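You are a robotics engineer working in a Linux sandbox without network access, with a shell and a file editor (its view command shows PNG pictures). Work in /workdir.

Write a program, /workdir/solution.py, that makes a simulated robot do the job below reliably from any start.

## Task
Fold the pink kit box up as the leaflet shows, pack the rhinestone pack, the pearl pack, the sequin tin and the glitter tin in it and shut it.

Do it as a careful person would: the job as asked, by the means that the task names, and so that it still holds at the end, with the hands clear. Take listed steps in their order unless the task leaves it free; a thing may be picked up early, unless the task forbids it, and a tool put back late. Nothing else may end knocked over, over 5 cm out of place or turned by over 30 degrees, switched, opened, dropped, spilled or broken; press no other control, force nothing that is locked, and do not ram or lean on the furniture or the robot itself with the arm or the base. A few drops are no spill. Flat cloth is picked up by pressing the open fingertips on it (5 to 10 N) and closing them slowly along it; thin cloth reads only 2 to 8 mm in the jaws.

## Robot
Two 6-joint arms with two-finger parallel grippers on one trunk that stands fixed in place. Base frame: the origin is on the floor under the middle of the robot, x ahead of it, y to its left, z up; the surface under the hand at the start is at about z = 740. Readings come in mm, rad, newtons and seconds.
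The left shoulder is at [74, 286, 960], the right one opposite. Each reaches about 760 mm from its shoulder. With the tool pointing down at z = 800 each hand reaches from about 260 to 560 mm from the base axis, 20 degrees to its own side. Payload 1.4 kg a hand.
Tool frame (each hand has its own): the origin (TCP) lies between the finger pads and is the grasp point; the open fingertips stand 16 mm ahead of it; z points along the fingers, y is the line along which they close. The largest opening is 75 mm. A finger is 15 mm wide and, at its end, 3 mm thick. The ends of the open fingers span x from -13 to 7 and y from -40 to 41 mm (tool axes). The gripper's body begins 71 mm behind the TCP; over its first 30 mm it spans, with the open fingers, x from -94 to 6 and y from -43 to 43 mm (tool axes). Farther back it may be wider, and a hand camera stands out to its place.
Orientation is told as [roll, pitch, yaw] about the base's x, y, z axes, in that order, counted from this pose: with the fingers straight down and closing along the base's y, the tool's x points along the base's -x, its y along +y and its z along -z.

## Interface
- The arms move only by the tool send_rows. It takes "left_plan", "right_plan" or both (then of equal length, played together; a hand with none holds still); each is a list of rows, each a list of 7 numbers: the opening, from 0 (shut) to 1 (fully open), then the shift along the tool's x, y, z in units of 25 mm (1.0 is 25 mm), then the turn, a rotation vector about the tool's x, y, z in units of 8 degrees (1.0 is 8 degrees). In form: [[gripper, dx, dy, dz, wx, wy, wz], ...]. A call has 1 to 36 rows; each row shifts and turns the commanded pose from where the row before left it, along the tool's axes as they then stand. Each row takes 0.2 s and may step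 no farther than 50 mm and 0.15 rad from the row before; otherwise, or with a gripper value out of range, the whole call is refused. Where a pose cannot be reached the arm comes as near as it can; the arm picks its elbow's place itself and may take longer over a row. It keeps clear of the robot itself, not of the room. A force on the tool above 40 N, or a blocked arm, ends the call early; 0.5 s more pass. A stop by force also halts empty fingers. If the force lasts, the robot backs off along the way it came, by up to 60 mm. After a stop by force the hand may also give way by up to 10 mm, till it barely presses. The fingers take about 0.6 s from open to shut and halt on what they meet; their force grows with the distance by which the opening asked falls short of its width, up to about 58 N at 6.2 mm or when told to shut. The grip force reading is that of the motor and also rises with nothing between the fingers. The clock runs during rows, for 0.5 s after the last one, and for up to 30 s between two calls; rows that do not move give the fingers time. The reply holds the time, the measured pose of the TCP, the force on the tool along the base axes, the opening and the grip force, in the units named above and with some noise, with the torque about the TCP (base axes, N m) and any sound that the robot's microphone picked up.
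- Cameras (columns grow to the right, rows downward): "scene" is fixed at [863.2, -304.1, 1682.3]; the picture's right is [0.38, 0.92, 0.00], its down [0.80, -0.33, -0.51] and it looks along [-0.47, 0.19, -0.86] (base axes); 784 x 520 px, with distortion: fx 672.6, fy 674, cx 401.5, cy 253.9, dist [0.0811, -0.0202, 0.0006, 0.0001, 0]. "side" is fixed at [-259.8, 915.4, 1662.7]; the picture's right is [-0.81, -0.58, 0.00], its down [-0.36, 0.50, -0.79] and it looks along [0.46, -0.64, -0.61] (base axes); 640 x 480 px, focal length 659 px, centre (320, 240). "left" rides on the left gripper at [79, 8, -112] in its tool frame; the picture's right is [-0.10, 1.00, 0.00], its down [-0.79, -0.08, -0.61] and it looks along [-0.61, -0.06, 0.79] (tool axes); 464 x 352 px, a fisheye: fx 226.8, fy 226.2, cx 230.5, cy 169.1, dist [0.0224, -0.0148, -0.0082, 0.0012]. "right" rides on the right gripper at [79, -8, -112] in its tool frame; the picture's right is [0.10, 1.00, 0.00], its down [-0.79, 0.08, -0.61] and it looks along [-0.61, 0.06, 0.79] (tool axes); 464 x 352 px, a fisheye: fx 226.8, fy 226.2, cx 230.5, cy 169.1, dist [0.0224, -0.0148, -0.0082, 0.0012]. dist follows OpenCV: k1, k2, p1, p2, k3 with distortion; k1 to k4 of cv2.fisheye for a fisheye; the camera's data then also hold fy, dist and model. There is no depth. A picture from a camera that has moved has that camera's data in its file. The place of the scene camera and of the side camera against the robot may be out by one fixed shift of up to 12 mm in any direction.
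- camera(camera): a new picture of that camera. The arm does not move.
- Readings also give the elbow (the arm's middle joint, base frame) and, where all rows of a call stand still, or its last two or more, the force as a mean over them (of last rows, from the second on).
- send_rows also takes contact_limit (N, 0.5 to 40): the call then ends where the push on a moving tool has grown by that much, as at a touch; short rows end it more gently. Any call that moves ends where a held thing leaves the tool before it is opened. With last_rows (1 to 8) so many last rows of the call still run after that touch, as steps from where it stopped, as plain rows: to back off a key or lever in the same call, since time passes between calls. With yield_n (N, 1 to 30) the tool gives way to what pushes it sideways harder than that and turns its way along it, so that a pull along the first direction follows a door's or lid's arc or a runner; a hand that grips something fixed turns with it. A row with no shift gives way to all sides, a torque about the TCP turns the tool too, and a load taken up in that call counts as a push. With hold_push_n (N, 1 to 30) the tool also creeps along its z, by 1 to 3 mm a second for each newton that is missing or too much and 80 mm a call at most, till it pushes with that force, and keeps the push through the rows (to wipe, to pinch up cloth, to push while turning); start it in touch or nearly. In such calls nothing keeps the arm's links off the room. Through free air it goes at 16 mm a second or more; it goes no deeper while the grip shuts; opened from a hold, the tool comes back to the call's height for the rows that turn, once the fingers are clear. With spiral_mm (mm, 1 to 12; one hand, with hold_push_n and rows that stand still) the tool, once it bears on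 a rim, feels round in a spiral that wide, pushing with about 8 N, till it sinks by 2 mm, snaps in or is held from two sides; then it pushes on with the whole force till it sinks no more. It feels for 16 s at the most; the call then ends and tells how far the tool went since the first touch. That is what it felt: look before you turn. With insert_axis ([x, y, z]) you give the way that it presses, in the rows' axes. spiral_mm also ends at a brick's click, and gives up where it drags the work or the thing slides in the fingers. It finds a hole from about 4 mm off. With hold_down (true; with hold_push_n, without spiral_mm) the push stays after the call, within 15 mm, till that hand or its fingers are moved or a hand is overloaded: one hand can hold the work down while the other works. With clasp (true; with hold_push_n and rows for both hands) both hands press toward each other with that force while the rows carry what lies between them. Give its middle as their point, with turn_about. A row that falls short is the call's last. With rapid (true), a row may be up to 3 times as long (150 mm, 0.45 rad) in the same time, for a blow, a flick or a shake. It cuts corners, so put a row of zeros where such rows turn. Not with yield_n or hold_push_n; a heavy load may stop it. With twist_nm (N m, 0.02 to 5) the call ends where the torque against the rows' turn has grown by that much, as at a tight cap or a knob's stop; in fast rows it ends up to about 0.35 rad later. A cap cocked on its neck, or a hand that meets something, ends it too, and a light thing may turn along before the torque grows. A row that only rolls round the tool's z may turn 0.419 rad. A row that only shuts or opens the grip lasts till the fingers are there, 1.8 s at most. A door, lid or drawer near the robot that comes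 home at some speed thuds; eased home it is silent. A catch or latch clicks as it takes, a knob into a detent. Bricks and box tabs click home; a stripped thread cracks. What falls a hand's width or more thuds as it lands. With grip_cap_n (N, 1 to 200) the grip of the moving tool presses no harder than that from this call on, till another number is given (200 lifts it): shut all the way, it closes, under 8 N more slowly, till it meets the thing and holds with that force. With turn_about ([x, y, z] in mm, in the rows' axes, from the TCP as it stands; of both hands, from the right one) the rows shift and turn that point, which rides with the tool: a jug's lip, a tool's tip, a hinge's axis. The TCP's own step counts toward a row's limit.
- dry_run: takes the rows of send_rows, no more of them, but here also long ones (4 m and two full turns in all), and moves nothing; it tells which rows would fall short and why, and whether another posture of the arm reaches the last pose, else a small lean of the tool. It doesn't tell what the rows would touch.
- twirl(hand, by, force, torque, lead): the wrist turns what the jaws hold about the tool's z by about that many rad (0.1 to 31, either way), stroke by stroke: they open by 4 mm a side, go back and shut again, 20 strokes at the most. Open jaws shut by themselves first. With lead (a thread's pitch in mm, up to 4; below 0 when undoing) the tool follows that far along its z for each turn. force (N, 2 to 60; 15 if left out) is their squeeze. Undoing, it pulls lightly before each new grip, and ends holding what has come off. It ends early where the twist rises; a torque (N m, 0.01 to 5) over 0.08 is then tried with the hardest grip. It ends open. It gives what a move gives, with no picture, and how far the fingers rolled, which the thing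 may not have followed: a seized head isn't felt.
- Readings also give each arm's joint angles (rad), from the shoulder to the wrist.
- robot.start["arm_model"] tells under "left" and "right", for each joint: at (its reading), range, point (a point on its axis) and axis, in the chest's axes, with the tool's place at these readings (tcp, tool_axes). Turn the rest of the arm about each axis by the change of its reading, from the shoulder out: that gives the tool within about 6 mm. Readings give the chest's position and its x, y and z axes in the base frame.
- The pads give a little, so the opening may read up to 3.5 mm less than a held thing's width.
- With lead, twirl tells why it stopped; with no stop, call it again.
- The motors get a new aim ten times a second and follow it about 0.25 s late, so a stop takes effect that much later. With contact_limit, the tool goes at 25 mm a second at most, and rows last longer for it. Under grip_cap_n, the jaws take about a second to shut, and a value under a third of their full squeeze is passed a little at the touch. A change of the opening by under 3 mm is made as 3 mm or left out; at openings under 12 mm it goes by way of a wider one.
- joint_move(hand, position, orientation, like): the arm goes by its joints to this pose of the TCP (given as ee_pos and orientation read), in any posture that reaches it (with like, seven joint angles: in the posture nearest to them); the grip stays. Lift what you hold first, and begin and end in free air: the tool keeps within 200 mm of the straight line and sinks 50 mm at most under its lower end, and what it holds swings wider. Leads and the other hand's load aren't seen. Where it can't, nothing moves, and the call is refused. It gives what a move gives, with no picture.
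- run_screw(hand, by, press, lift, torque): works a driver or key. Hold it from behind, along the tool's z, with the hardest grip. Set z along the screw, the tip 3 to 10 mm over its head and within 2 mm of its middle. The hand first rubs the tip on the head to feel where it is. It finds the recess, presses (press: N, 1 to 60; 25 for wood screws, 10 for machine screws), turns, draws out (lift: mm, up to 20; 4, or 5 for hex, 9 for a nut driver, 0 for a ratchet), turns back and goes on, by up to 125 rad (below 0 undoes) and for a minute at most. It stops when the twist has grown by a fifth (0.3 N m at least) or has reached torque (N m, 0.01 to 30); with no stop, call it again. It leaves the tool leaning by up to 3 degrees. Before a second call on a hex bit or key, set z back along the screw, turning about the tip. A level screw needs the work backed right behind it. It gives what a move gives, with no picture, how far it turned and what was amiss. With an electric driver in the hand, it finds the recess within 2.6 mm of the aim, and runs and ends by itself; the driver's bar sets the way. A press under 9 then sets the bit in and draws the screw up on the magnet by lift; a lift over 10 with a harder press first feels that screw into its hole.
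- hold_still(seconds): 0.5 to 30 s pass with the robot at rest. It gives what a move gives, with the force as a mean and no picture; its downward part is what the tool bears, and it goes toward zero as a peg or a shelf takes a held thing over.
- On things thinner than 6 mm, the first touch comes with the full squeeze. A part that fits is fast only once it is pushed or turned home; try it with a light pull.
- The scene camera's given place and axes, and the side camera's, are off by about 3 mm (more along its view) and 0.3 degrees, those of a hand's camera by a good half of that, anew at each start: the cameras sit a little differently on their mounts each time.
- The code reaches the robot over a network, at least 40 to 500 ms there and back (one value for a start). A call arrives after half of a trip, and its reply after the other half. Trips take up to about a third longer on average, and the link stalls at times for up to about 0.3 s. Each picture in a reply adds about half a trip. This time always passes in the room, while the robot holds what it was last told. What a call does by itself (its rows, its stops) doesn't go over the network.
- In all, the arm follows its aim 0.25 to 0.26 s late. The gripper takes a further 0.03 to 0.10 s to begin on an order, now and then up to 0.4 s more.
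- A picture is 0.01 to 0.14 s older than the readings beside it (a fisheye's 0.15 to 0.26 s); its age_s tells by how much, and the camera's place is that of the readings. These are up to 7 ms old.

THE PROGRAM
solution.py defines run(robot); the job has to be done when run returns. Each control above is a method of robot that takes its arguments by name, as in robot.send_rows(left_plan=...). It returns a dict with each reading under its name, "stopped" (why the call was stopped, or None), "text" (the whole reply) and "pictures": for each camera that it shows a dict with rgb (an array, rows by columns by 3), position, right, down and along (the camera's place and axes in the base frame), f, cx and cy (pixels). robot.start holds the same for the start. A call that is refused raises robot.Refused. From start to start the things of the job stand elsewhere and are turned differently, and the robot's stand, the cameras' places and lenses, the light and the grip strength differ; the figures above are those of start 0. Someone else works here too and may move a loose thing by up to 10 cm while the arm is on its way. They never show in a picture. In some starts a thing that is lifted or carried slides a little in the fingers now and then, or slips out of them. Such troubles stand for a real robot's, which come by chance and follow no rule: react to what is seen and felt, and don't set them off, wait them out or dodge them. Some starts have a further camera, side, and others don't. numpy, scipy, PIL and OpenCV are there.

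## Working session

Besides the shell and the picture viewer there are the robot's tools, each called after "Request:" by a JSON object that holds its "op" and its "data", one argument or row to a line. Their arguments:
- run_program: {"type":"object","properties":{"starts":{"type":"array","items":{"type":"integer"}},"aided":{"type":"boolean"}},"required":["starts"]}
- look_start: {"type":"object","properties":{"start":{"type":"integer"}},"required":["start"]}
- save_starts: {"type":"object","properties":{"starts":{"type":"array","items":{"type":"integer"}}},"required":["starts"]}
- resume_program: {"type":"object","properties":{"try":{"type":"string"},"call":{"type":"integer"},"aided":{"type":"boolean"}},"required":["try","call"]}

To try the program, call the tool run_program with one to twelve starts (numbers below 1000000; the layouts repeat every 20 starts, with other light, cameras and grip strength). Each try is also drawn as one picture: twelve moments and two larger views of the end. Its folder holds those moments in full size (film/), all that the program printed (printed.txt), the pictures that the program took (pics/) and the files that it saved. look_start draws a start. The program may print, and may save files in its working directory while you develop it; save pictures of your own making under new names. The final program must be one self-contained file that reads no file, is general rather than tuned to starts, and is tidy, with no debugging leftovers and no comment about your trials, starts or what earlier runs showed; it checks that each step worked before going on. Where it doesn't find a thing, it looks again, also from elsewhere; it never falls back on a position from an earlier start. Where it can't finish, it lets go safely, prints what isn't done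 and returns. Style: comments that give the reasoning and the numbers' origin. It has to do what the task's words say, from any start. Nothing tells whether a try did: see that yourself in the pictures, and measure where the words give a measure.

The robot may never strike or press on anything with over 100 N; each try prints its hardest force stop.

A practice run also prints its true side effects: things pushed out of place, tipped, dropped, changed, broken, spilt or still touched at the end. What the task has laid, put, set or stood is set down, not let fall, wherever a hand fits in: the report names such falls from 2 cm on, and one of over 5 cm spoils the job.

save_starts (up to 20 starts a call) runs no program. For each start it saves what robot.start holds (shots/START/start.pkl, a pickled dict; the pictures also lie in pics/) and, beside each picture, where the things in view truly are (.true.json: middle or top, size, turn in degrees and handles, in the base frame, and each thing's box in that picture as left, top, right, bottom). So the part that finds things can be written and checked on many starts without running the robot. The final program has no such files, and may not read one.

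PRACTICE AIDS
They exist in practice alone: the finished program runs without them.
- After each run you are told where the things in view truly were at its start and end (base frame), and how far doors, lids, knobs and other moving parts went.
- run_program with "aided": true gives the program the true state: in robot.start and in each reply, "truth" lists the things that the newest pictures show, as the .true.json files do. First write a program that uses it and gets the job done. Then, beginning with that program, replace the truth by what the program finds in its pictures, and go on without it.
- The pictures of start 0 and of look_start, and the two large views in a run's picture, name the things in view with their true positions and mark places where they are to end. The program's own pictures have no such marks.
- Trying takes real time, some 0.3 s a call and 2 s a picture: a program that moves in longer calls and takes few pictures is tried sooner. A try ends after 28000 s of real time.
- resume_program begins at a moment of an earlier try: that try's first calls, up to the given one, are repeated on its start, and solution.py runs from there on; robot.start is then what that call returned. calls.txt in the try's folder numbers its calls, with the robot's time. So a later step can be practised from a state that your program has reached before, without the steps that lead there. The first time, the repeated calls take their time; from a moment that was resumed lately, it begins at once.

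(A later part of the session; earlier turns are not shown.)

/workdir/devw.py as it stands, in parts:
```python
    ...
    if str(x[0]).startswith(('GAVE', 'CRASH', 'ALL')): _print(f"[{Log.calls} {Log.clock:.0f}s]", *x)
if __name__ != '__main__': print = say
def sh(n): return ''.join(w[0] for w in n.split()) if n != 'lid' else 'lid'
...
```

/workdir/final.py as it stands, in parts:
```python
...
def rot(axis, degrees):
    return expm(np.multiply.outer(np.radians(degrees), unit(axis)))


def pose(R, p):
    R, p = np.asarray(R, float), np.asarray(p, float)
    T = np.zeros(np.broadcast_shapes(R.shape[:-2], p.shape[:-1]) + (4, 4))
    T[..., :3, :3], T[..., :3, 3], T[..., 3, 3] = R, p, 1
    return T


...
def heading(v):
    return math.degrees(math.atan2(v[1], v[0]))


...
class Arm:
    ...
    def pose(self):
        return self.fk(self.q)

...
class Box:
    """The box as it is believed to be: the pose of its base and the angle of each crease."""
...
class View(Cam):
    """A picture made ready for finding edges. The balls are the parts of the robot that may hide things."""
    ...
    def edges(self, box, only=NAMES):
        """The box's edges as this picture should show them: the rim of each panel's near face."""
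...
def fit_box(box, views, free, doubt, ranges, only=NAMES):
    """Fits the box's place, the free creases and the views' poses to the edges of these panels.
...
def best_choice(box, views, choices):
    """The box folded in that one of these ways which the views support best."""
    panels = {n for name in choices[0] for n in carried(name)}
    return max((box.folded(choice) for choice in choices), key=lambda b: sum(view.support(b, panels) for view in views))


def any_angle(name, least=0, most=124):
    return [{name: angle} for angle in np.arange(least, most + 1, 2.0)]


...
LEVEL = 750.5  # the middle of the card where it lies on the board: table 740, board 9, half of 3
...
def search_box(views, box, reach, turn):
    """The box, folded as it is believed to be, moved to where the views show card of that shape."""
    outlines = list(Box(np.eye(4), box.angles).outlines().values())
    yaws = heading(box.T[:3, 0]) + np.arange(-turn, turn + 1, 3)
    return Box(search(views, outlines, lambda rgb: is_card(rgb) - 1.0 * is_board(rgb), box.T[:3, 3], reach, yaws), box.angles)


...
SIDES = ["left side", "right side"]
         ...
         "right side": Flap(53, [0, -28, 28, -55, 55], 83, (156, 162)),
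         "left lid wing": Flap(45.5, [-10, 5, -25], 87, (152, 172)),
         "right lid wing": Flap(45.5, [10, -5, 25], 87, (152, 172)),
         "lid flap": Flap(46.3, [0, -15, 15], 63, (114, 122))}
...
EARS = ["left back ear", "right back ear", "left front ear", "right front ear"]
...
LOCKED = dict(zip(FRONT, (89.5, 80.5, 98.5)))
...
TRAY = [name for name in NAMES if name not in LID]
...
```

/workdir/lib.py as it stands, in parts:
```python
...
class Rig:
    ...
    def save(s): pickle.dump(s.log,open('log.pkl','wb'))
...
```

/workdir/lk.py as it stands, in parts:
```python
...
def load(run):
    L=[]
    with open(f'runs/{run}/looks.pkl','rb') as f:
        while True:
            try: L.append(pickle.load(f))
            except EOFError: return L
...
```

View /workdir/v/a.png

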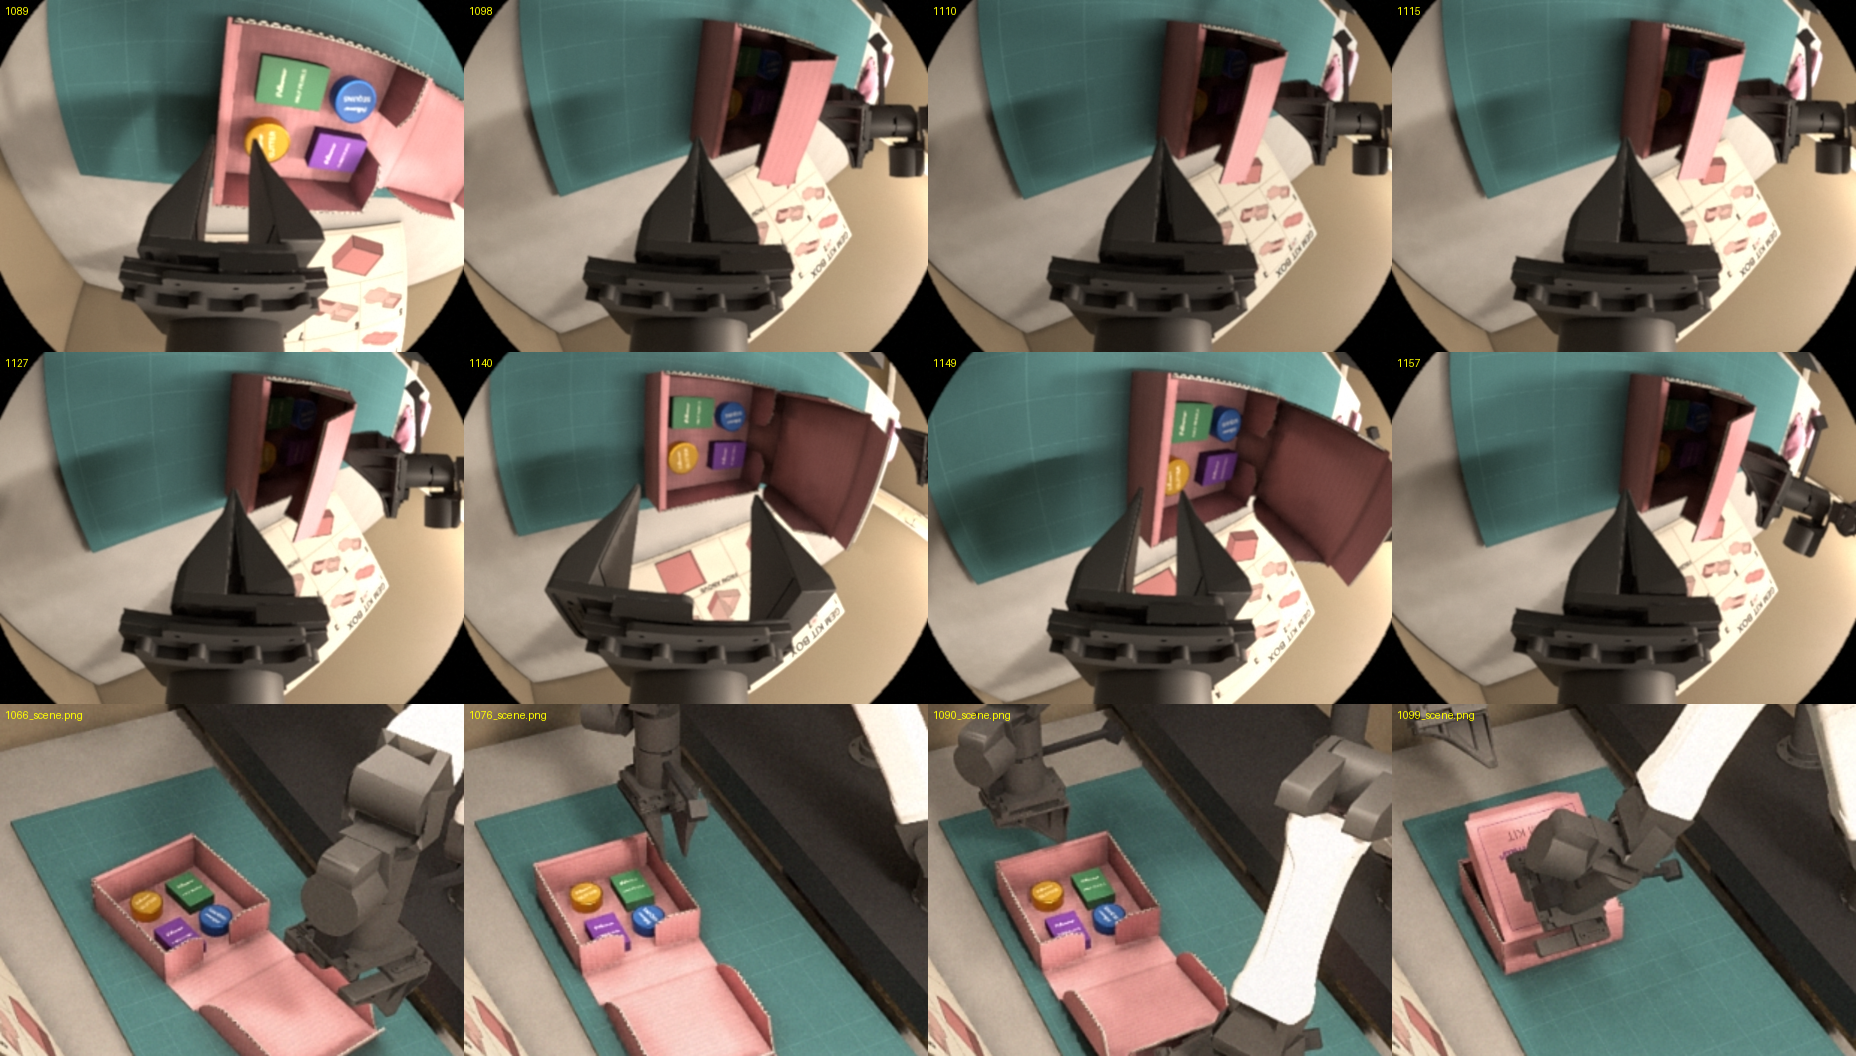

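```bash
cd /workdir && cat src/03_cam.py | head -50; sed -n 1,62p src/04_box.py; cat runs/089_start103/pics/1098_right.json; cat runs/089_start103/pics/1099_scene.json; cat q22.py
```

```text
# ---------------------------------------------------------------- cameras

class Cam:
    """One picture with its lens. T is the camera's pose (right, down, along), at first as given."""

    def __init__(self, picture):
        self.rgb = picture["rgb"]
        self.f = np.array([picture["f"], picture.get("fy", picture["f"])])
        self.c = np.array([picture["cx"], picture["cy"]])
        self.fisheye = picture.get("model") == "fisheye"
        self.dist = np.array(picture.get("dist", np.zeros(5)), float)
        axes = np.column_stack([picture["right"], picture["down"], picture["along"]])
        self.T = pose(square(axes), picture["position"])

    def project(self, points, T=None):
        p = app(inv(self.T if T is None else T), np.atleast_2d(points))
        k = self.dist
        if self.fisheye:
            r = np.hypot(p[..., 0], p[..., 1]) + 1e-9
            t = np.arctan2(r, p[..., 2])
            t2 = np.minimum(t * t, 2.0)
            scale = t * (1 + t2 * (k[0] + t2 * (k[1] + t2 * (k[2] + t2 * k[3])))) / r
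            return p[..., :2] * scale[..., None] * self.f + self.c
        depth = np.maximum(p[..., 2], 1.0)
        x, y = p[..., 0] / depth, p[..., 1] / depth
        r2 = np.minimum(x * x + y * y, 1.5)
        scale = 1 + r2 * (k[0] + r2 * (k[1] + r2 * k[4]))
        return np.stack([x * scale + 2 * k[2] * x * y + k[3] * (r2 + 2 * x * x),
                         y * scale + k[2] * (r2 + 2 * y * y) + 2 * k[3] * x * y], -1) * self.f + self.c

    def rays(self, pixels):
        """Unit directions, in the camera's axes, of these pixels."""
        n, k = (np.atleast_2d(pixels) - self.c) / self.f, self.dist
        if self.fisheye:
            r = t = np.linalg.norm(n, axis=1) + 1e-9
            for _ in range(8):
                t2 = np.minimum(t * t, 2.0)
                t = r / (1 + t2 * (k[0] + t2 * (k[1] + t2 * (k[2] + t2 * k[3]))))
            return np.column_stack([n * (np.sin(t) / r)[:, None], np.cos(t)])
        n = cv2.undistortPoints(n[:, None], np.eye(3), k)[:, 0]
        return unit(np.column_stack([n, np.ones(len(n))]))

    def on_plane(self, pixels, z):
        d = self.rays(pixels) @ self.T[:3, :3].T
        return self.T[:3, 3] + d * ((z - self.T[2, 3]) / d[:, 2])[:, None]


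# ---------------------------------------------------------------- the box

# The flat blank, in mm from the middle of its base and of the card's 3 mm: u across, v toward the lid.
# Each panel: the panel it hangs on, a point on the crease, the heading away from the crease, its outline.
def mirrored(half):
    return half + [(-u, v) for u, v in half[::-1]]


PANELS = {
    "base": (None, (0, 0), 0, mirrored([(81.5, -86.5), (81.5, 86.5)])),
    "front wall": ("base", (0, -86.5), -90, mirrored([(80.5, -139.5), (80.5, -86.5)])),
    "wall top": ("front wall", (0, -139.5), -90, mirrored([(79.7, -146.5), (79.7, -139.5)])),
    "inner wall": ("wall top", (0, -146.5), -90, mirrored(
        [(26, -197), (29, -200), (61, -200), (64, -197), (76, -197), (79.5, -146.5)])),
    "back wall": ("base", (0, 86.5), 90, mirrored([(80.5, 86.5), (80.5, 139.5)])),
    "lid": ("back wall", (0, 139.5), 90, mirrored([(76.5, 139.5), (76.5, 303)])),
    "lid flap": ("lid", (0, 303), 90, mirrored([(73, 303), (59.3, 349.3)])),
}
for _name, _s in (("left", -1), ("right", 1)):
    for _part, (_parent, _at, _out, _shape) in {
        " side": ("base", (81.5, 0), 90 - 90 * _s, [(81.5, -83), (134.4, -83), (134.4, 84.5), (81.5, 84.5)]),
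        " front ear": (_name + " side", (108, -83), -90,
                       [(84.5, -142.7), (122.3, -142.7), (132.7, -122.7), (132.7, -83), (84.5, -83)]),
        " back ear": (_name + " side", (108, 84.5), 90,
                      [(84.5, 84.5), (132.7, 84.5), (132.7, 124.7), (122.3, 144.3), (84.5, 144.3)]),
        " lid wing": ("lid", (75.5, 225), 90 - 90 * _s,
                      [(75.5, 146), (87.7, 150), (96.3, 156.7), (110, 175), (121, 196.7), (121, 281.3), (75.5, 298.6)]),
    }.items():
        PANELS[_name + _part] = (_parent, (_s * _at[0], _at[1]), _out, [(_s * u, v) for u, v in _shape][::_s])
CREASES = {name: pose(rot(Z, out), (*at, 0)) for name, (_, at, out, _) in PANELS.items()}


def carried(name):
    """This panel and all that hang on it."""
    return [name] + [n for child in PANELS if PANELS[child][0] == name for n in carried(child)]


class Box:
    """The box as it is believed to be: the pose of its base and the angle of each crease."""

    def __init__(self, T, angles=None):
        self.T = T
        self.angles = dict.fromkeys(PANELS, 0.0) | (angles or {})

    def folded(self, angles):
        return Box(self.T, self.angles | angles)

    def frames(self):
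        """For each panel, the pose that takes its place on the flat blank to its place in the room."""
        frames = {None: self.T}
        for name, (parent, *_) in PANELS.items():
            fold = pose(spin(1, -math.radians(self.angles[name])), np.zeros(3))
            frames[name] = frames[parent] @ CREASES[name] @ fold @ inv(CREASES[name])
        del frames[None]
        return frames

    def crease(self, name):
        """A frame on the crease: x toward the panel where it lies unfolded, z the way that it folds."""
        return self.frames()[PANELS[name][0]] @ CREASES[name]

    def outlines(self):
        """The corners of each panel."""
{"position": [308.4, -212.5, 975.3], "right": [-0.1425, 0.7935, 0.5916], "down": [0.7803, -0.2777, 0.5604], "along": [0.609, 0.5415, -0.5797], "f": 226.8, "cx": 230.5, "cy": 169.1, "fy": 226.2, "dist": [0.0224, -0.0148, -0.0082, 0.0012], "model": "fisheye", "age_s": 0.204}{"position": [752.9, 1024.6, 1705.9], "right": [-0.9088, 0.4173, 0.0], "down": [0.2778, 0.605, -0.7462], "along": [-0.3114, -0.6781, -0.6658], "f": 695.5, "cx": 401.5, "cy": 253.9, "fy": 696.9, "dist": [0.0811, -0.0202, 0.0006, 0.0001, 0], "model": "radial", "age_s": 0.106}exec(open('lk.py').read())
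run=sys.argv[1]; a,b=int(sys.argv[2]),int(sys.argv[3])
_fb=fit_box
def fit_box(*x,**k):
    r=_fb(*x,**k); print('   fit',len(x[-1]) if isinstance(x[-1],list) else '',round(r[1],2),r[0].T[:2,3].round(),end=''); return r
for l in load(run):
    if l['kind']!='look' or not a<=l['call']<=b: continue
    views=[mkview(d) for d in l['views']]
    for v in views: v.T=v.given
    rig=Rig.__new__(Rig); rig.box=Box(*l['before']); rig.fixed_views=lambda:[]
    named=list(dict.fromkeys(x for ch in l['doubts'] for x in ch[0]))
    try: rig.look(views,*l['doubts'],**l['k'])
    except Failed as e: print(e)
    t=l['truth'].get('pink kit box'); T=l['off']@pose(rot(Z,t['yaw']),t['centre'][:2]+[LEVEL])
    print('\n',l['call'],round(gap(T,rig.box.T)[0],1),[(n,round(rig.box.angles[n]),l['truth'].get('pink kit box '+n,{}).get('now')) for n in named])
```

```bash
cd /workdir && cat > q23.py <<'E'
from final import *
import json,sys
from PIL import Image, ImageDraw
def mk(run,name):
    d=json.load(open(f'runs/{run}/pics/{name}.json')); d['rgb']=np.array(Image.open(f'runs/{run}/pics/{name}.png').convert('RGB'))
    return View(d,(np.zeros((1,3)),np.zeros(1)))
def draw(v,box,scale=3,crop=None):
    im=Image.fromarray(v.rgb).resize((v.rgb.shape[1]*scale,v.rgb.shape[0]*scale),Image.LANCZOS); D=ImageDraw.Draw(im)
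    for p in v.edges(box)['pixel']:
        x,y=(p+.5)*scale; D.ellipse([x-1,y-1,x+1,y+1],fill='yellow')
    return im.crop([c*scale for c in crop]) if crop else im
if __name__=='__main__':
    run='089_start103'
    ang=LOCKED|dict.fromkeys(SIDES+EARS,89.5)|{'back wall':90,'lid':56,'lid flap':60,'left lid wing':88,'right lid wing':88}
    W=Image.new('RGB',(1800,700))
    for i,k in enumerate((1098,1110,1115)):
        vs=[mk(run,f'{k}_right'),mk(run,f'{k+1}_scene'),mk(run,f'{k+2}_side')]
        vs[0].doubt=(15,.06)
        box=Box(pose(rot(Z,-4),[413,42,LEVEL]),ang)
        box=search_box(vs[1:],box,60,15)
        box,s=fit_box(box,vs,[],10,(30,20,14,8,4,2),TRAY)
        for c in (any_angle('lid',40,80),any_angle('lid flap',10,90)): box=best_choice(box,vs,c)
        box,s=fit_box(box,vs,['lid','lid flap','back wall'],4,(8,5,3,2))
        print(k,s,box.T[:2,3].round(),heading(box.T[:3,0]),[(n,round(box.angles[n],1)) for n in ('back wall','lid','lid flap')])
        W.paste(draw(vs[0],box,3,(200,0,400,230)),(i*600,0))
    W.save('v/a.png')
E
python q23.py
```

```text
1098 0.6386554621848739 [399.  51.] -0.7724621282805726 [('back wall', np.float64(90.6)), ('lid', np.float64(55.8)), ('lid flap', np.float64(61.1))]
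1110 0.6657608695652174 [400.  56.] -0.16846408290063186 [('back wall', np.float64(89.6)), ('lid', np.float64(62.2)), ('lid flap', np.float64(32.0))]
1115 0.5209003215434084 [399.  58.] -0.8353456015423633 [('back wall', np.float64(88.0)), ('lid', np.float64(71.5)), ('lid flap', np.float64(26.5))]
```

View /workdir/v/a.png

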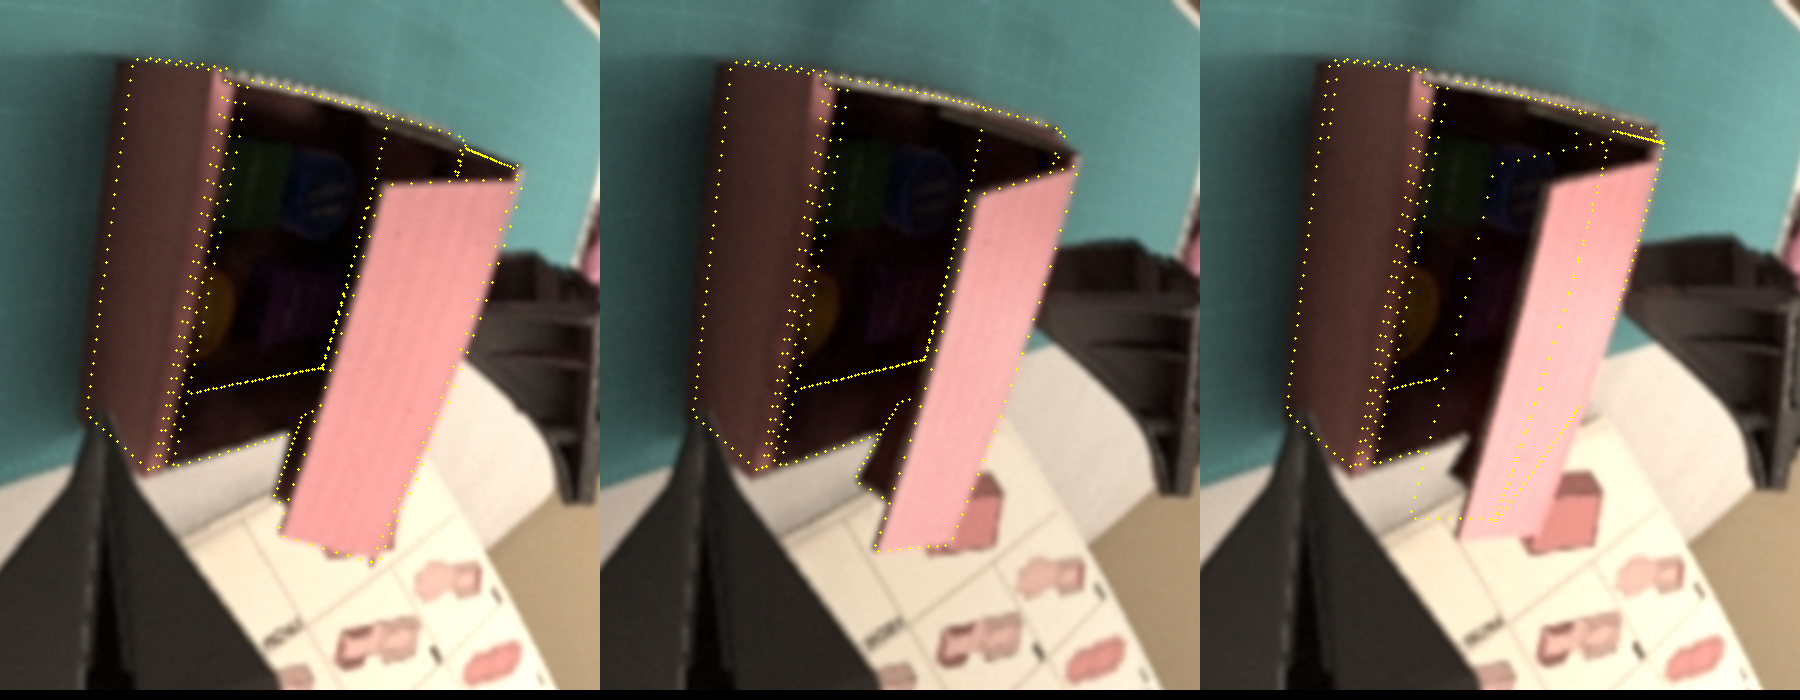

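```bash
cd /workdir && cat devw.py; cat lk.py; cat q14.py; grep -n "tuck" runs/082_start85/log.txt | head -20 | cut -c1-300
```

```text
# ================================================================ development wrapper
import sys, pickle, base64, traceback, time, copy
class Log:
    calls = 0; clock = 0.0; truth = {}; looks = []; n = 0; off = np.eye(4); rows = []; marks = 0; keys = {'clock', 'stopped', 'text', 'pictures', 'truth', 'chest position', 'chest axes'}
_print = print
def say(*x):
    with open('log.txt', 'a') as f: _print(f"[{Log.calls} {Log.clock:.0f}s]", *x, file=f)
    if str(x[0]).startswith(('GAVE', 'CRASH', 'ALL')): _print(f"[{Log.calls} {Log.clock:.0f}s]", *x)
if __name__ != '__main__': print = say
def sh(n): return ''.join(w[0] for w in n.split()) if n != 'lid' else 'lid'
_call = Rig.call
def _logged(self, control, **k):
    Log.calls += 1
    try: r = _call(self, control, **k)
    except self.robot.Refused as e:
        say('REFUSED', control, str(e)[:160]); raise
    Log.clock = r.get('clock', Log.clock)
    for t in r.get('truth') or []: Log.truth[t['name']] = dict(t, call=Log.calls)
    if r.get('stopped'): say('STOP', str(r['stopped'])[:170], '@', '<'.join(f.name for f in traceback.extract_stack()[-3:-7:-1]))
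    if control == 'send_rows' and not r.get('stopped') and max(np.linalg.norm(a.lag()) * (not a.queue) for a in self.arms) > 20:
        say('LAG', *[a.lag().round() for a in self.arms], '<'.join(f.name for f in traceback.extract_stack()[-3:-6:-1]))
    for key in r:
        if key not in Log.keys and any(w in key.lower() for w in ('sound', 'hear', 'click', 'reach')): say(key, str(r[key])[:200], '@', '<'.join(f.name for f in traceback.extract_stack()[-3:-7:-1]) if 'reach' in key else '')
    if control != 'camera': Log.rows.append((Log.calls, control, [f.name for f in traceback.extract_stack()[-2:-7:-1]], r['clock'],
                     [dict(pose=a.pose, goal=a.goal, w=a.width, g=a.squeeze, push=a.sent[1], f=r[a.hand + '_force'], motors=a.motors, way=a.way) for a in self.arms]))
    return r
Rig.call = _logged
def true_angles(since=0):
    return {n: Log.truth['pink kit box ' + n]['now'] for n in NAMES if 'now' in Log.truth.get('pink kit box ' + n, {}) and Log.truth['pink kit box ' + n]['call'] >= since}
def true_T():
    t = Log.truth.get('pink kit box'); return None if t is None else pose(rot(Z, t['yaw']), t['centre'][:2] + [LEVEL])
def pack_view(v): return dict({k: x for k, x in v.__dict__.items() if k not in ('rgb', 'smooth', 'pinkness')}, jpg=cv2.imencode('.jpg', v.rgb[..., ::-1], [1, 96, cv2.IMWRITE_JPEG_SAMPLING_FACTOR, cv2.IMWRITE_JPEG_SAMPLING_FACTOR_444])[1])
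def keep(**d):
    with open('looks.pkl', 'ab') as f: pickle.dump(dict(d, call=Log.calls, truth=dict(Log.truth), off=Log.off), f)
_view = Rig.view; Log.views = []
def view_(self, c):
    v = _view(self, c); v.name = c; v.call = Log.calls; Log.views.append(v); return v
Rig.view = view_
_look = Rig.look
def look_(self, views=(), *doubts, **k):
    before = self.box; c0 = min([Log.calls] + [v.call for v in views]); n = len(Log.views)
    try: return _look(self, views, *doubts, **k)
    finally:
        named = list(dict.fromkeys(x for ch in doubts for x in ch[0])); ta = true_angles(c0); T = true_T(); Log.n += 1
        keep(kind='look', n=Log.n, views=[pack_view(v) for v in list(views) + Log.views[n:]], before=(before.T, before.angles), after=(self.box.T, self.box.angles), doubts=doubts, k=k)
        Log.views.clear(); who = traceback.extract_stack()[-2].name
        if who != 'calibrate':
            s = f'L{Log.n} {who[:7]} ({self.box.T[0,3]:.0f},{self.box.T[1,3]:.0f},{heading(self.box.T[:3,0]):.0f})'
            if T is not None:
                D = inv(Log.off @ T) @ self.box.T; s += f' e({D[0,3]:.0f},{D[1,3]:.0f},{heading(D[:3,0]):.0f})'
                if Log.truth['pink kit box'].get('tilt', 0) > 1: s += f" TILT{Log.truth['pink kit box']['tilt']}"
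            s += ''.join(f' {sh(x)}={self.box.angles[x]:.0f}/{ta.get(x, -1):.0f}' for x in named)
            s += ''.join(f' ({sh(x)} {self.box.angles[x]:.0f}/{a:.0f})' for x, a in ta.items() if x not in named and abs(a - self.box.angles[x]) > 7)
            say(s)
Rig.look = look_
_find = Thing.find
def find_(self, views, board, box):
    ok = _find(self, views, board, box); t = Log.truth.get(self.name); who = traceback.extract_stack()[-2].name
    keep(kind='find', name=self.name, views=[pack_view(v) for v in views], board=board, before=(box.T, box.angles), T=self.T, ok=ok)
    if who not in ('find_blank', 'bring') or not ok:
        say('find', self.name[:5], who[:6], 'NO' if not ok else f'{self.T[:3,3].round()}' + ('' if not t else f" e{(self.T[:3,3]-app(Log.off,t['centre'])).round()} {(heading(self.T[:3,0])-t['yaw']+90)%180-90:.0f}"))
    return ok
Thing.find = find_
_shoot = shoot
def shoot(rig, arm):
    n = len(arm.shots); was = arm.pose; _shoot(rig, arm); v = Log.views[-1]
    keep(kind='shot', views=[pack_view(v)], before=(rig.box.T, rig.box.angles), ok=len(arm.shots) > n)
    Log.cal = getattr(Log, 'cal', '') + (' %.0f' % gap(was, arm.shots[-1][2])[0] if len(arm.shots) > n else ' x')
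_fold = Pinch.fold
def fold_(p, *a):
    a0 = p.angle; c = Log.calls; _fold(p, *a)
    g = [round(r[4][p.arm.side < 0]['g']) for r in Log.rows if r[0] > c]
    say(f' pinch {sh(p.name)} {p.arm.hand[0]} y{p.y:.0f} f{p.flip} r{p.roll} t{p.top}: {a0:.0f}>{p.angle:.0f} g', ','.join(map(str, g[:-1])))
Pinch.fold = fold_
_drag, _bring = drag, bring
def drag(rig, T): say('drag to (%d,%d,%d)' % (*T[:2, 3], heading(T[:3, 0]))); _drag(rig, T)
def bring(rig, plan, *a, **k):
    w = _bring(rig, plan, *a, **k); f = traceback.extract_stack()[-2].name
    if f != 'raise_flap': say(f' plan {f}: {w.arm.hand[0]} {w.score:.0f}', *[c if isinstance(c, str) else round(c) for c in w.choice], *(w.holder.choice if w.holder else ''))
    return w
def state(rig):
    return dict(arms=[a.__dict__ for a in rig.arms], things=[t.__dict__ for t in rig.things], box=(rig.box.T, rig.box.angles), board=rig.board, eyes=rig.eyes,
                more={k: v for k, v in rig.__dict__.items() if k not in ('robot', 'arms', 'left', 'right', 'things', 'box', 'board', 'eyes', 'holder', 'slips')}, off=Log.off, calls=Log.calls, n=Log.n)
def mark(rig, name):
    with contextlib.suppress(Exception): pickle.dump(dict(state(rig), name=name), open(f'ck_{Log.calls}.pkl', 'wb'))
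    say('MARK', name, 'true:', ' '.join(f'{sh(n)}{a:.0f}' for n, a in true_angles().items() if a > 2))
def restore(robot, c):
    rig = Rig.__new__(Rig); rig.robot = robot; rig.arms = rig.left, rig.right = Arm.__new__(Arm), Arm.__new__(Arm); rig.things = kit(); rig.clicks = 0; rig.holder = None; rig.caution = 3; rig.slips = collections.Counter()
    for o, d in zip(list(rig.arms) + rig.things, c['arms'] + c['things']): o.__dict__.update(d)
    rig.box = Box(*c['box']); rig.board = c['board']; rig.eyes = c['eyes']; rig.__dict__.update(c['more']); Log.off = c['off']; Log.calls = c['calls']; Log.n = c['n']
    return rig
CK = None; UNTIL = None; EXTRA = None
def run(robot):
    c = CK and min((pickle.loads(base64.b64decode(x)) for x in CK), key=lambda c: sum(np.abs(d['motors'] - np.array(robot.start[d['hand'] + '_joint angles'])[JOINTS]).sum() for d in c['arms'])); rig = restore(robot, c) if c else Rig(robot)
    for t in robot.start.get('truth') or []: Log.truth[t['name']] = dict(t, call=0)
    names = [w for w, _ in STEPS]
    try:
        if EXTRA: return EXTRA(rig)
        for what, step in STEPS[names.index(c['name']) if c else 0:]:
            if what != names[0]: mark(rig, what)
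            if what == UNTIL: break
            step(rig)
            if what == names[0]:
                if true_T() is not None: Log.off = shift(rig.box.T[:3, 3] - true_T()[:3, 3])
                say('cal', Log.cal, 'off', Log.off[:2, 3].round(), list(rig.eyes))
        else: say('ALL DONE')
    except Failed as trouble:
        say('GAVE UP', trouble); rig.let_go()
    except Exception:
        say('CRASH ' + ' '.join(f'{f.name}:{f.lineno}' for f in traceback.extract_tb(sys.exc_info()[2])) + ' ' + traceback.format_exc().split(chr(10))[-2])
    finally:
        pickle.dump(Log.rows, open('rows.pkl', 'wb'))
    with contextlib.suppress(Exception): rig.park(*rig.arms)
    with contextlib.suppress(Exception): rig.fixed_views(); mark(rig, 'end')
"""helpers to load looks.pkl"""
exec(open('final.py').read())
import pickle,sys
def load(run):
    L=[]
    with open(f'runs/{run}/looks.pkl','rb') as f:
        while True:
            try: L.append(pickle.load(f))
            except EOFError: return L
def mkview(d, gain=None):
    v=View.__new__(View); v.__dict__.update({k:x for k,x in d.items() if k!='jpg'})
    v.rgb=np.ascontiguousarray(cv2.imdecode(d['jpg'],1)[...,::-1])
    if gain is not None: v.rgb=np.clip(v.rgb.astype('f4')*gain,0,255).astype('u1')
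    v.smooth=cv2.GaussianBlur(v.rgb.astype('f4'),(0,0),0.7); return v
def draw(v,box,scale=2):
    im=cv2.resize(v.rgb,None,fx=scale,fy=scale,interpolation=cv2.INTER_CUBIC); e=v.edges(box)
    for p in e['pixel']: cv2.circle(im,tuple(np.int32((p+0.5)*scale*16-8)),14,(255,0,0),-1,cv2.LINE_AA,4)
    return im
import sys,pickle,numpy as np
sys.path.insert(0,'.')
from final import *
run=sys.argv[1]; a,b=int(sys.argv[2]),int(sys.argv[3])
np.set_printoptions(suppress=True,linewidth=200)
for c,ctl,st,clock,arms in pickle.load(open(f'runs/{run}/rows.pkl','rb')):
    if a<=c<=b:
        print(c,ctl[:6],'<'.join(st[1:3]),round(clock),*[f"| {app(d['pose'],TIP).round()} lag{(app(d['pose'],TIP)-app(d['goal'],TIP)).round()} w{d['w']:.0f} g{d['g']:.0f} p{np.round(d['push'])}" for d in arms])
130:[867 1899s] L80 tuck (374,46,4) e(-1,2,1) lid=57/58 lf=71/63
131:[879 1933s] L81 tuck (373,46,3) e(-2,2,0) bw=90/88 lid=87/94 lf=90/-1
```

```bash
cd /workdir && for d in runs/0{62,65,66,71,79,82}_start*; do echo $(basename $d) $(grep " tuck " $d/log.txt | grep "L[0-9]" | head -4 | sed -e 's/.*tuck ([-0-9,]*)//' | tr '\n' '|'); done; python q14.py 082_start85 862 882
```

```text
062_start44 e(-1,4,0) lid=57/57 lf=64/65| e(-1,4,-0) lid=85/87 lf=44/91| e(-1,4,-1) lid=70/87 lf=66/91| e(-1,6,-1) lid=86/90 lf=44/-1|
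062_start45 e(0,4,-0) lid=58/59 lf=72/66| e(-0,5,-1) lid=79/79 lf=39/96| e(-0,6,-1) lid=70/82 lf=72/93| e(1,5,-1) lid=84/88 lf=69/-1 (lbe 97/89)|
062_start48 e(-1,6,-1) lid=55/56 lf=63/64| e(0,7,-1) lid=75/80 lf=81/94| e(-0,8,-1) lid=70/80 lf=83/92| e(0,8,-1) lid=78/82 lf=76/-1|
062_start52
065_start43 e(0,1,-0) lid=58/58 lf=65/65| e(-0,1,-1) bw=89/88 lid=89/94 lf=90/-1 (lbe 99/90)|
065_start51
065_start54 e(-0,1,0) lid=56/55 lf=62/62| e(-0,2,0) bw=88/88 lid=91/94 lf=90/-1|
065_start67 e(-0,2,-0) lid=60/59 lf=66/66| e(1,3,-0) bw=88/88 lid=90/94 lf=90/86|
066_start46 e(-0,4,-0) lid=55/55 lf=63/64| e(-2,1,-1) bw=89/88 lid=90/94 lf=90/-1|
066_start71
066_start72 e(-0,3,-1) lid=57/57 lf=67/68| e(-1,2,-1) bw=88/88 lid=89/94 lf=90/86|
066_start73 e(0,1,-0) lid=58/57 lf=65/66| e(-0,2,0) bw=89/88 lid=89/94 lf=90/-1|
071_start60 e(-1,4,1) lid=55/56 lf=76/65| e(-1,3,0) bw=89/88 lid=89/94 lf=90/-1|
071_start62 e(-1,3,0) lid=53/53 lf=65/69| e(-0,5,0) bw=89/88 lid=89/94 lf=90/85|
071_start69 e(-0,3,-0) lid=58/57 lf=63/64| e(0,3,-0) bw=88/88 lid=90/94 lf=90/-1|
071_start70 e(-0,3,-0) lid=50/50 lf=67/67| e(-0,4,0) bw=88/84 lid=62/67 lf=66/31| e(-0,3,0) lid=66/68 lf=35/31| e(1,4,0) bw=88/85 lid=66/70 lf=66/29|
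071_start75 e(2,4,-1) lid=60/59 lf=72/63| e(-1,3,-0) bw=89/88 lid=90/94 lf=90/-1|
071_start76 e(0,2,-0) lid=59/58 lf=67/66| e(-0,3,0) bw=89/88 lid=93/94 lf=90/-1 (lbe 97/90)|
071_start77 e(1,1,-0) lid=55/55 lf=63/65| e(0,1,0) bw=88/88 lid=91/94 lf=90/86|
071_start91 e(1,2,-0) lid=55/56 lf=75/65| e(-0,3,-1) bw=89/88 lid=88/94 lf=90/-1|
079_start78 e(-0,2,0) lid=59/58 lf=70/69| e(-1,2,-1) bw=89/88 lid=90/94 lf=90/-1 (lbe 97/90)|
079_start79 e(-1,3,-1) lid=57/56 lf=59/64| e(-0,3,-1) bw=89/88 lid=88/94 lf=90/-1|
079_start81 e(-1,2,-1) lid=57/59 lf=72/64| e(-1,4,-0) bw=88/88 lid=90/94 lf=90/-1 (lbe 98/90)|
079_start82 e(2,3,0) lid=56/56 lf=71/70| e(1,1,0) bw=90/88 lid=90/93 lf=90/87 (lbe 98/90)|
079_start83 e(0,2,-1) lid=57/56 lf=68/69| e(1,2,-0) bw=89/88 lid=92/92 lf=90/-1 (lbe 98/90)|
079_start84
079_start98 e(-0,2,0) lid=56/55 lf=68/68| e(-1,2,-0) bw=88/88 lid=91/94 lf=90/-1|
079_start99
082_start84 e(-0,2,0) lid=56/57 lf=69/68 (llw 95/88)| e(-3,2,0) bw=89/88 lid=86/94 lf=90/-1 (lbe 99/90)|
082_start85 e(-1,2,1) lid=57/58 lf=71/63| e(-2,2,0) bw=90/88 lid=87/94 lf=90/-1|
082_start86 e(-1,5,-0) lid=55/56 lf=63/64| e(-1,3,-0) bw=89/88 lid=89/94 lf=90/-1|
082_start87 e(-0,2,-0) lid=57/58 lf=76/66| e(-0,3,0) bw=90/88 lid=89/94 lf=90/-1|
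082_start88 e(-1,4,-0) lid=57/57 lf=62/62| e(-0,3,-0) bw=88/88 lid=89/94 lf=90/86|
082_start89 e(1,3,1) lid=57/56 lf=62/64| e(1,2,1) bw=89/88 lid=88/94 lf=90/-1 (lbe 98/90)|
082_start90
082_start99 e(-2,2,-1) lid=43/29 lf=41/-1| e(-2,2,-2) bw=89/74 lid=46/56 lf=64/-1| e(-2,2,-2) lid=47/56 lf=52/-1 (bw 89/74)| e(-3,1,-2) bw=89/73 lid=46/56 lf=66/-1|
862 send_r bring_lid_over<shut 1896 | [381. 111. 821.] lag[2. 2. 2.] w75 g0 p[0. 0. 0.] | [ 386. -132.  872.] lag[-1. -0. -1.] w0 g42 p[0. 0. 0.]
863 send_r tuck<shut 1898 | [381. 109. 818.] lag[2. 2. 1.] w75 g0 p[-0. -0. -2.] | [ 386. -132.  872.] lag[-0. -0. -0.] w0 g42 p[0. 0. 0.]
864 hold_s view<view_ 1899 | [381. 108. 818.] lag[2. 2. 1.] w75 g0 p[-0. -0. -2.] | [ 386. -132.  872.] lag[-0. -0. -0.] w0 g42 p[0. 0. 0.]
868 send_r tuck<shut 1909 | [379. 104. 815.] lag[-0. -0. -0.] w75 g0 p[ 0. -3. -2.] | [379. -20. 840.] lag[-0. -0. -2.] w0 g42 p[-0.  3. -1.]
869 send_r tuck<shut 1910 | [378. 101. 813.] lag[-1. -1.  1.] w75 g0 p[ 0. -3. -2.] | [379. -21. 825.] lag[-0.  2. -1.] w0 g41 p[-0.  3. -1.]
870 send_r tuck<shut 1912 | [378. 101. 809.] lag[-1. -1. -1.] w75 g0 p[ 0. -3. -2.] | [379. -23. 812.] lag[-0.  1. -3.] w0 g42 p[-0.  3. -1.]
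871 send_r tuck<shut 1914 | [378.  99. 807.] lag[-1. -1. -1.] w75 g0 p[ 0. -3. -2.] | [378. -24. 805.] lag[-1.  1. -2.] w0 g42 p[-0.  3. -1.]
872 send_r tuck<shut 1917 | [379. 100. 807.] lag[-1.  0. -1.] w75 g0 p[-0. -0. -2.] | [ 386. -125.  870.] lag[-0.  0. -1.] w0 g42 p[0. 0. 0.]
873 send_r tuck<shut 1919 | [375. 102. 797.] lag[-4.  4. -3.] w75 g0 p[ -0.  -0. -12.] | [ 386. -125.  870.] lag[ 0.  0. -0.] w0 g42 p[0. 0. 0.]
874 hold_s tuck<shut 1928 | [375. 102. 797.] lag[-4.  5. -4.] w75 g0 p[ -0.  -0. -12.] | [ 387. -125.  871.] lag[1. 1. 1.] w0 g42 p[0. 0. 0.]
875 send_r tuck<shut 1932 | [377. 106. 816.] lag[-2. -0. -1.] w75 g0 p[0. 0. 0.] | [ 387. -125.  872.] lag[1. 1. 1.] w0 g41 p[0. 0. 0.]
876 hold_s view<view_ 1933 | [378. 106. 816.] lag[-1. -0. -1.] w75 g0 p[0. 0. 0.] | [ 387. -125.  872.] lag[1. 1. 1.] w0 g42 p[0. 0. 0.]
880 send_r tuck<shut 1938 | [374. 199. 900.] lag[ 1. -2.  2.] w75 g0 p[0. 0. 0.] | [ 387. -124.  873.] lag[1. 1. 2.] w0 g42 p[0. 0. 0.]
881 send_r travel<park 1941 | [305. 430. 916.] lag[-0. -1.  2.] w75 g0 p[0. 0. 0.] | [ 388. -125.  873.] lag[2. 0. 2.] w0 g42 p[0. 0. 0.]
882 send_r travel<park 1944 | [306. 431. 917.] lag[ 0. -0.  2.] w75 g0 p[0. 0. 0.] | [ 305. -371.  916.] lag[-0. -1.  1.] w0 g42 p[0. 0. 0.]
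```

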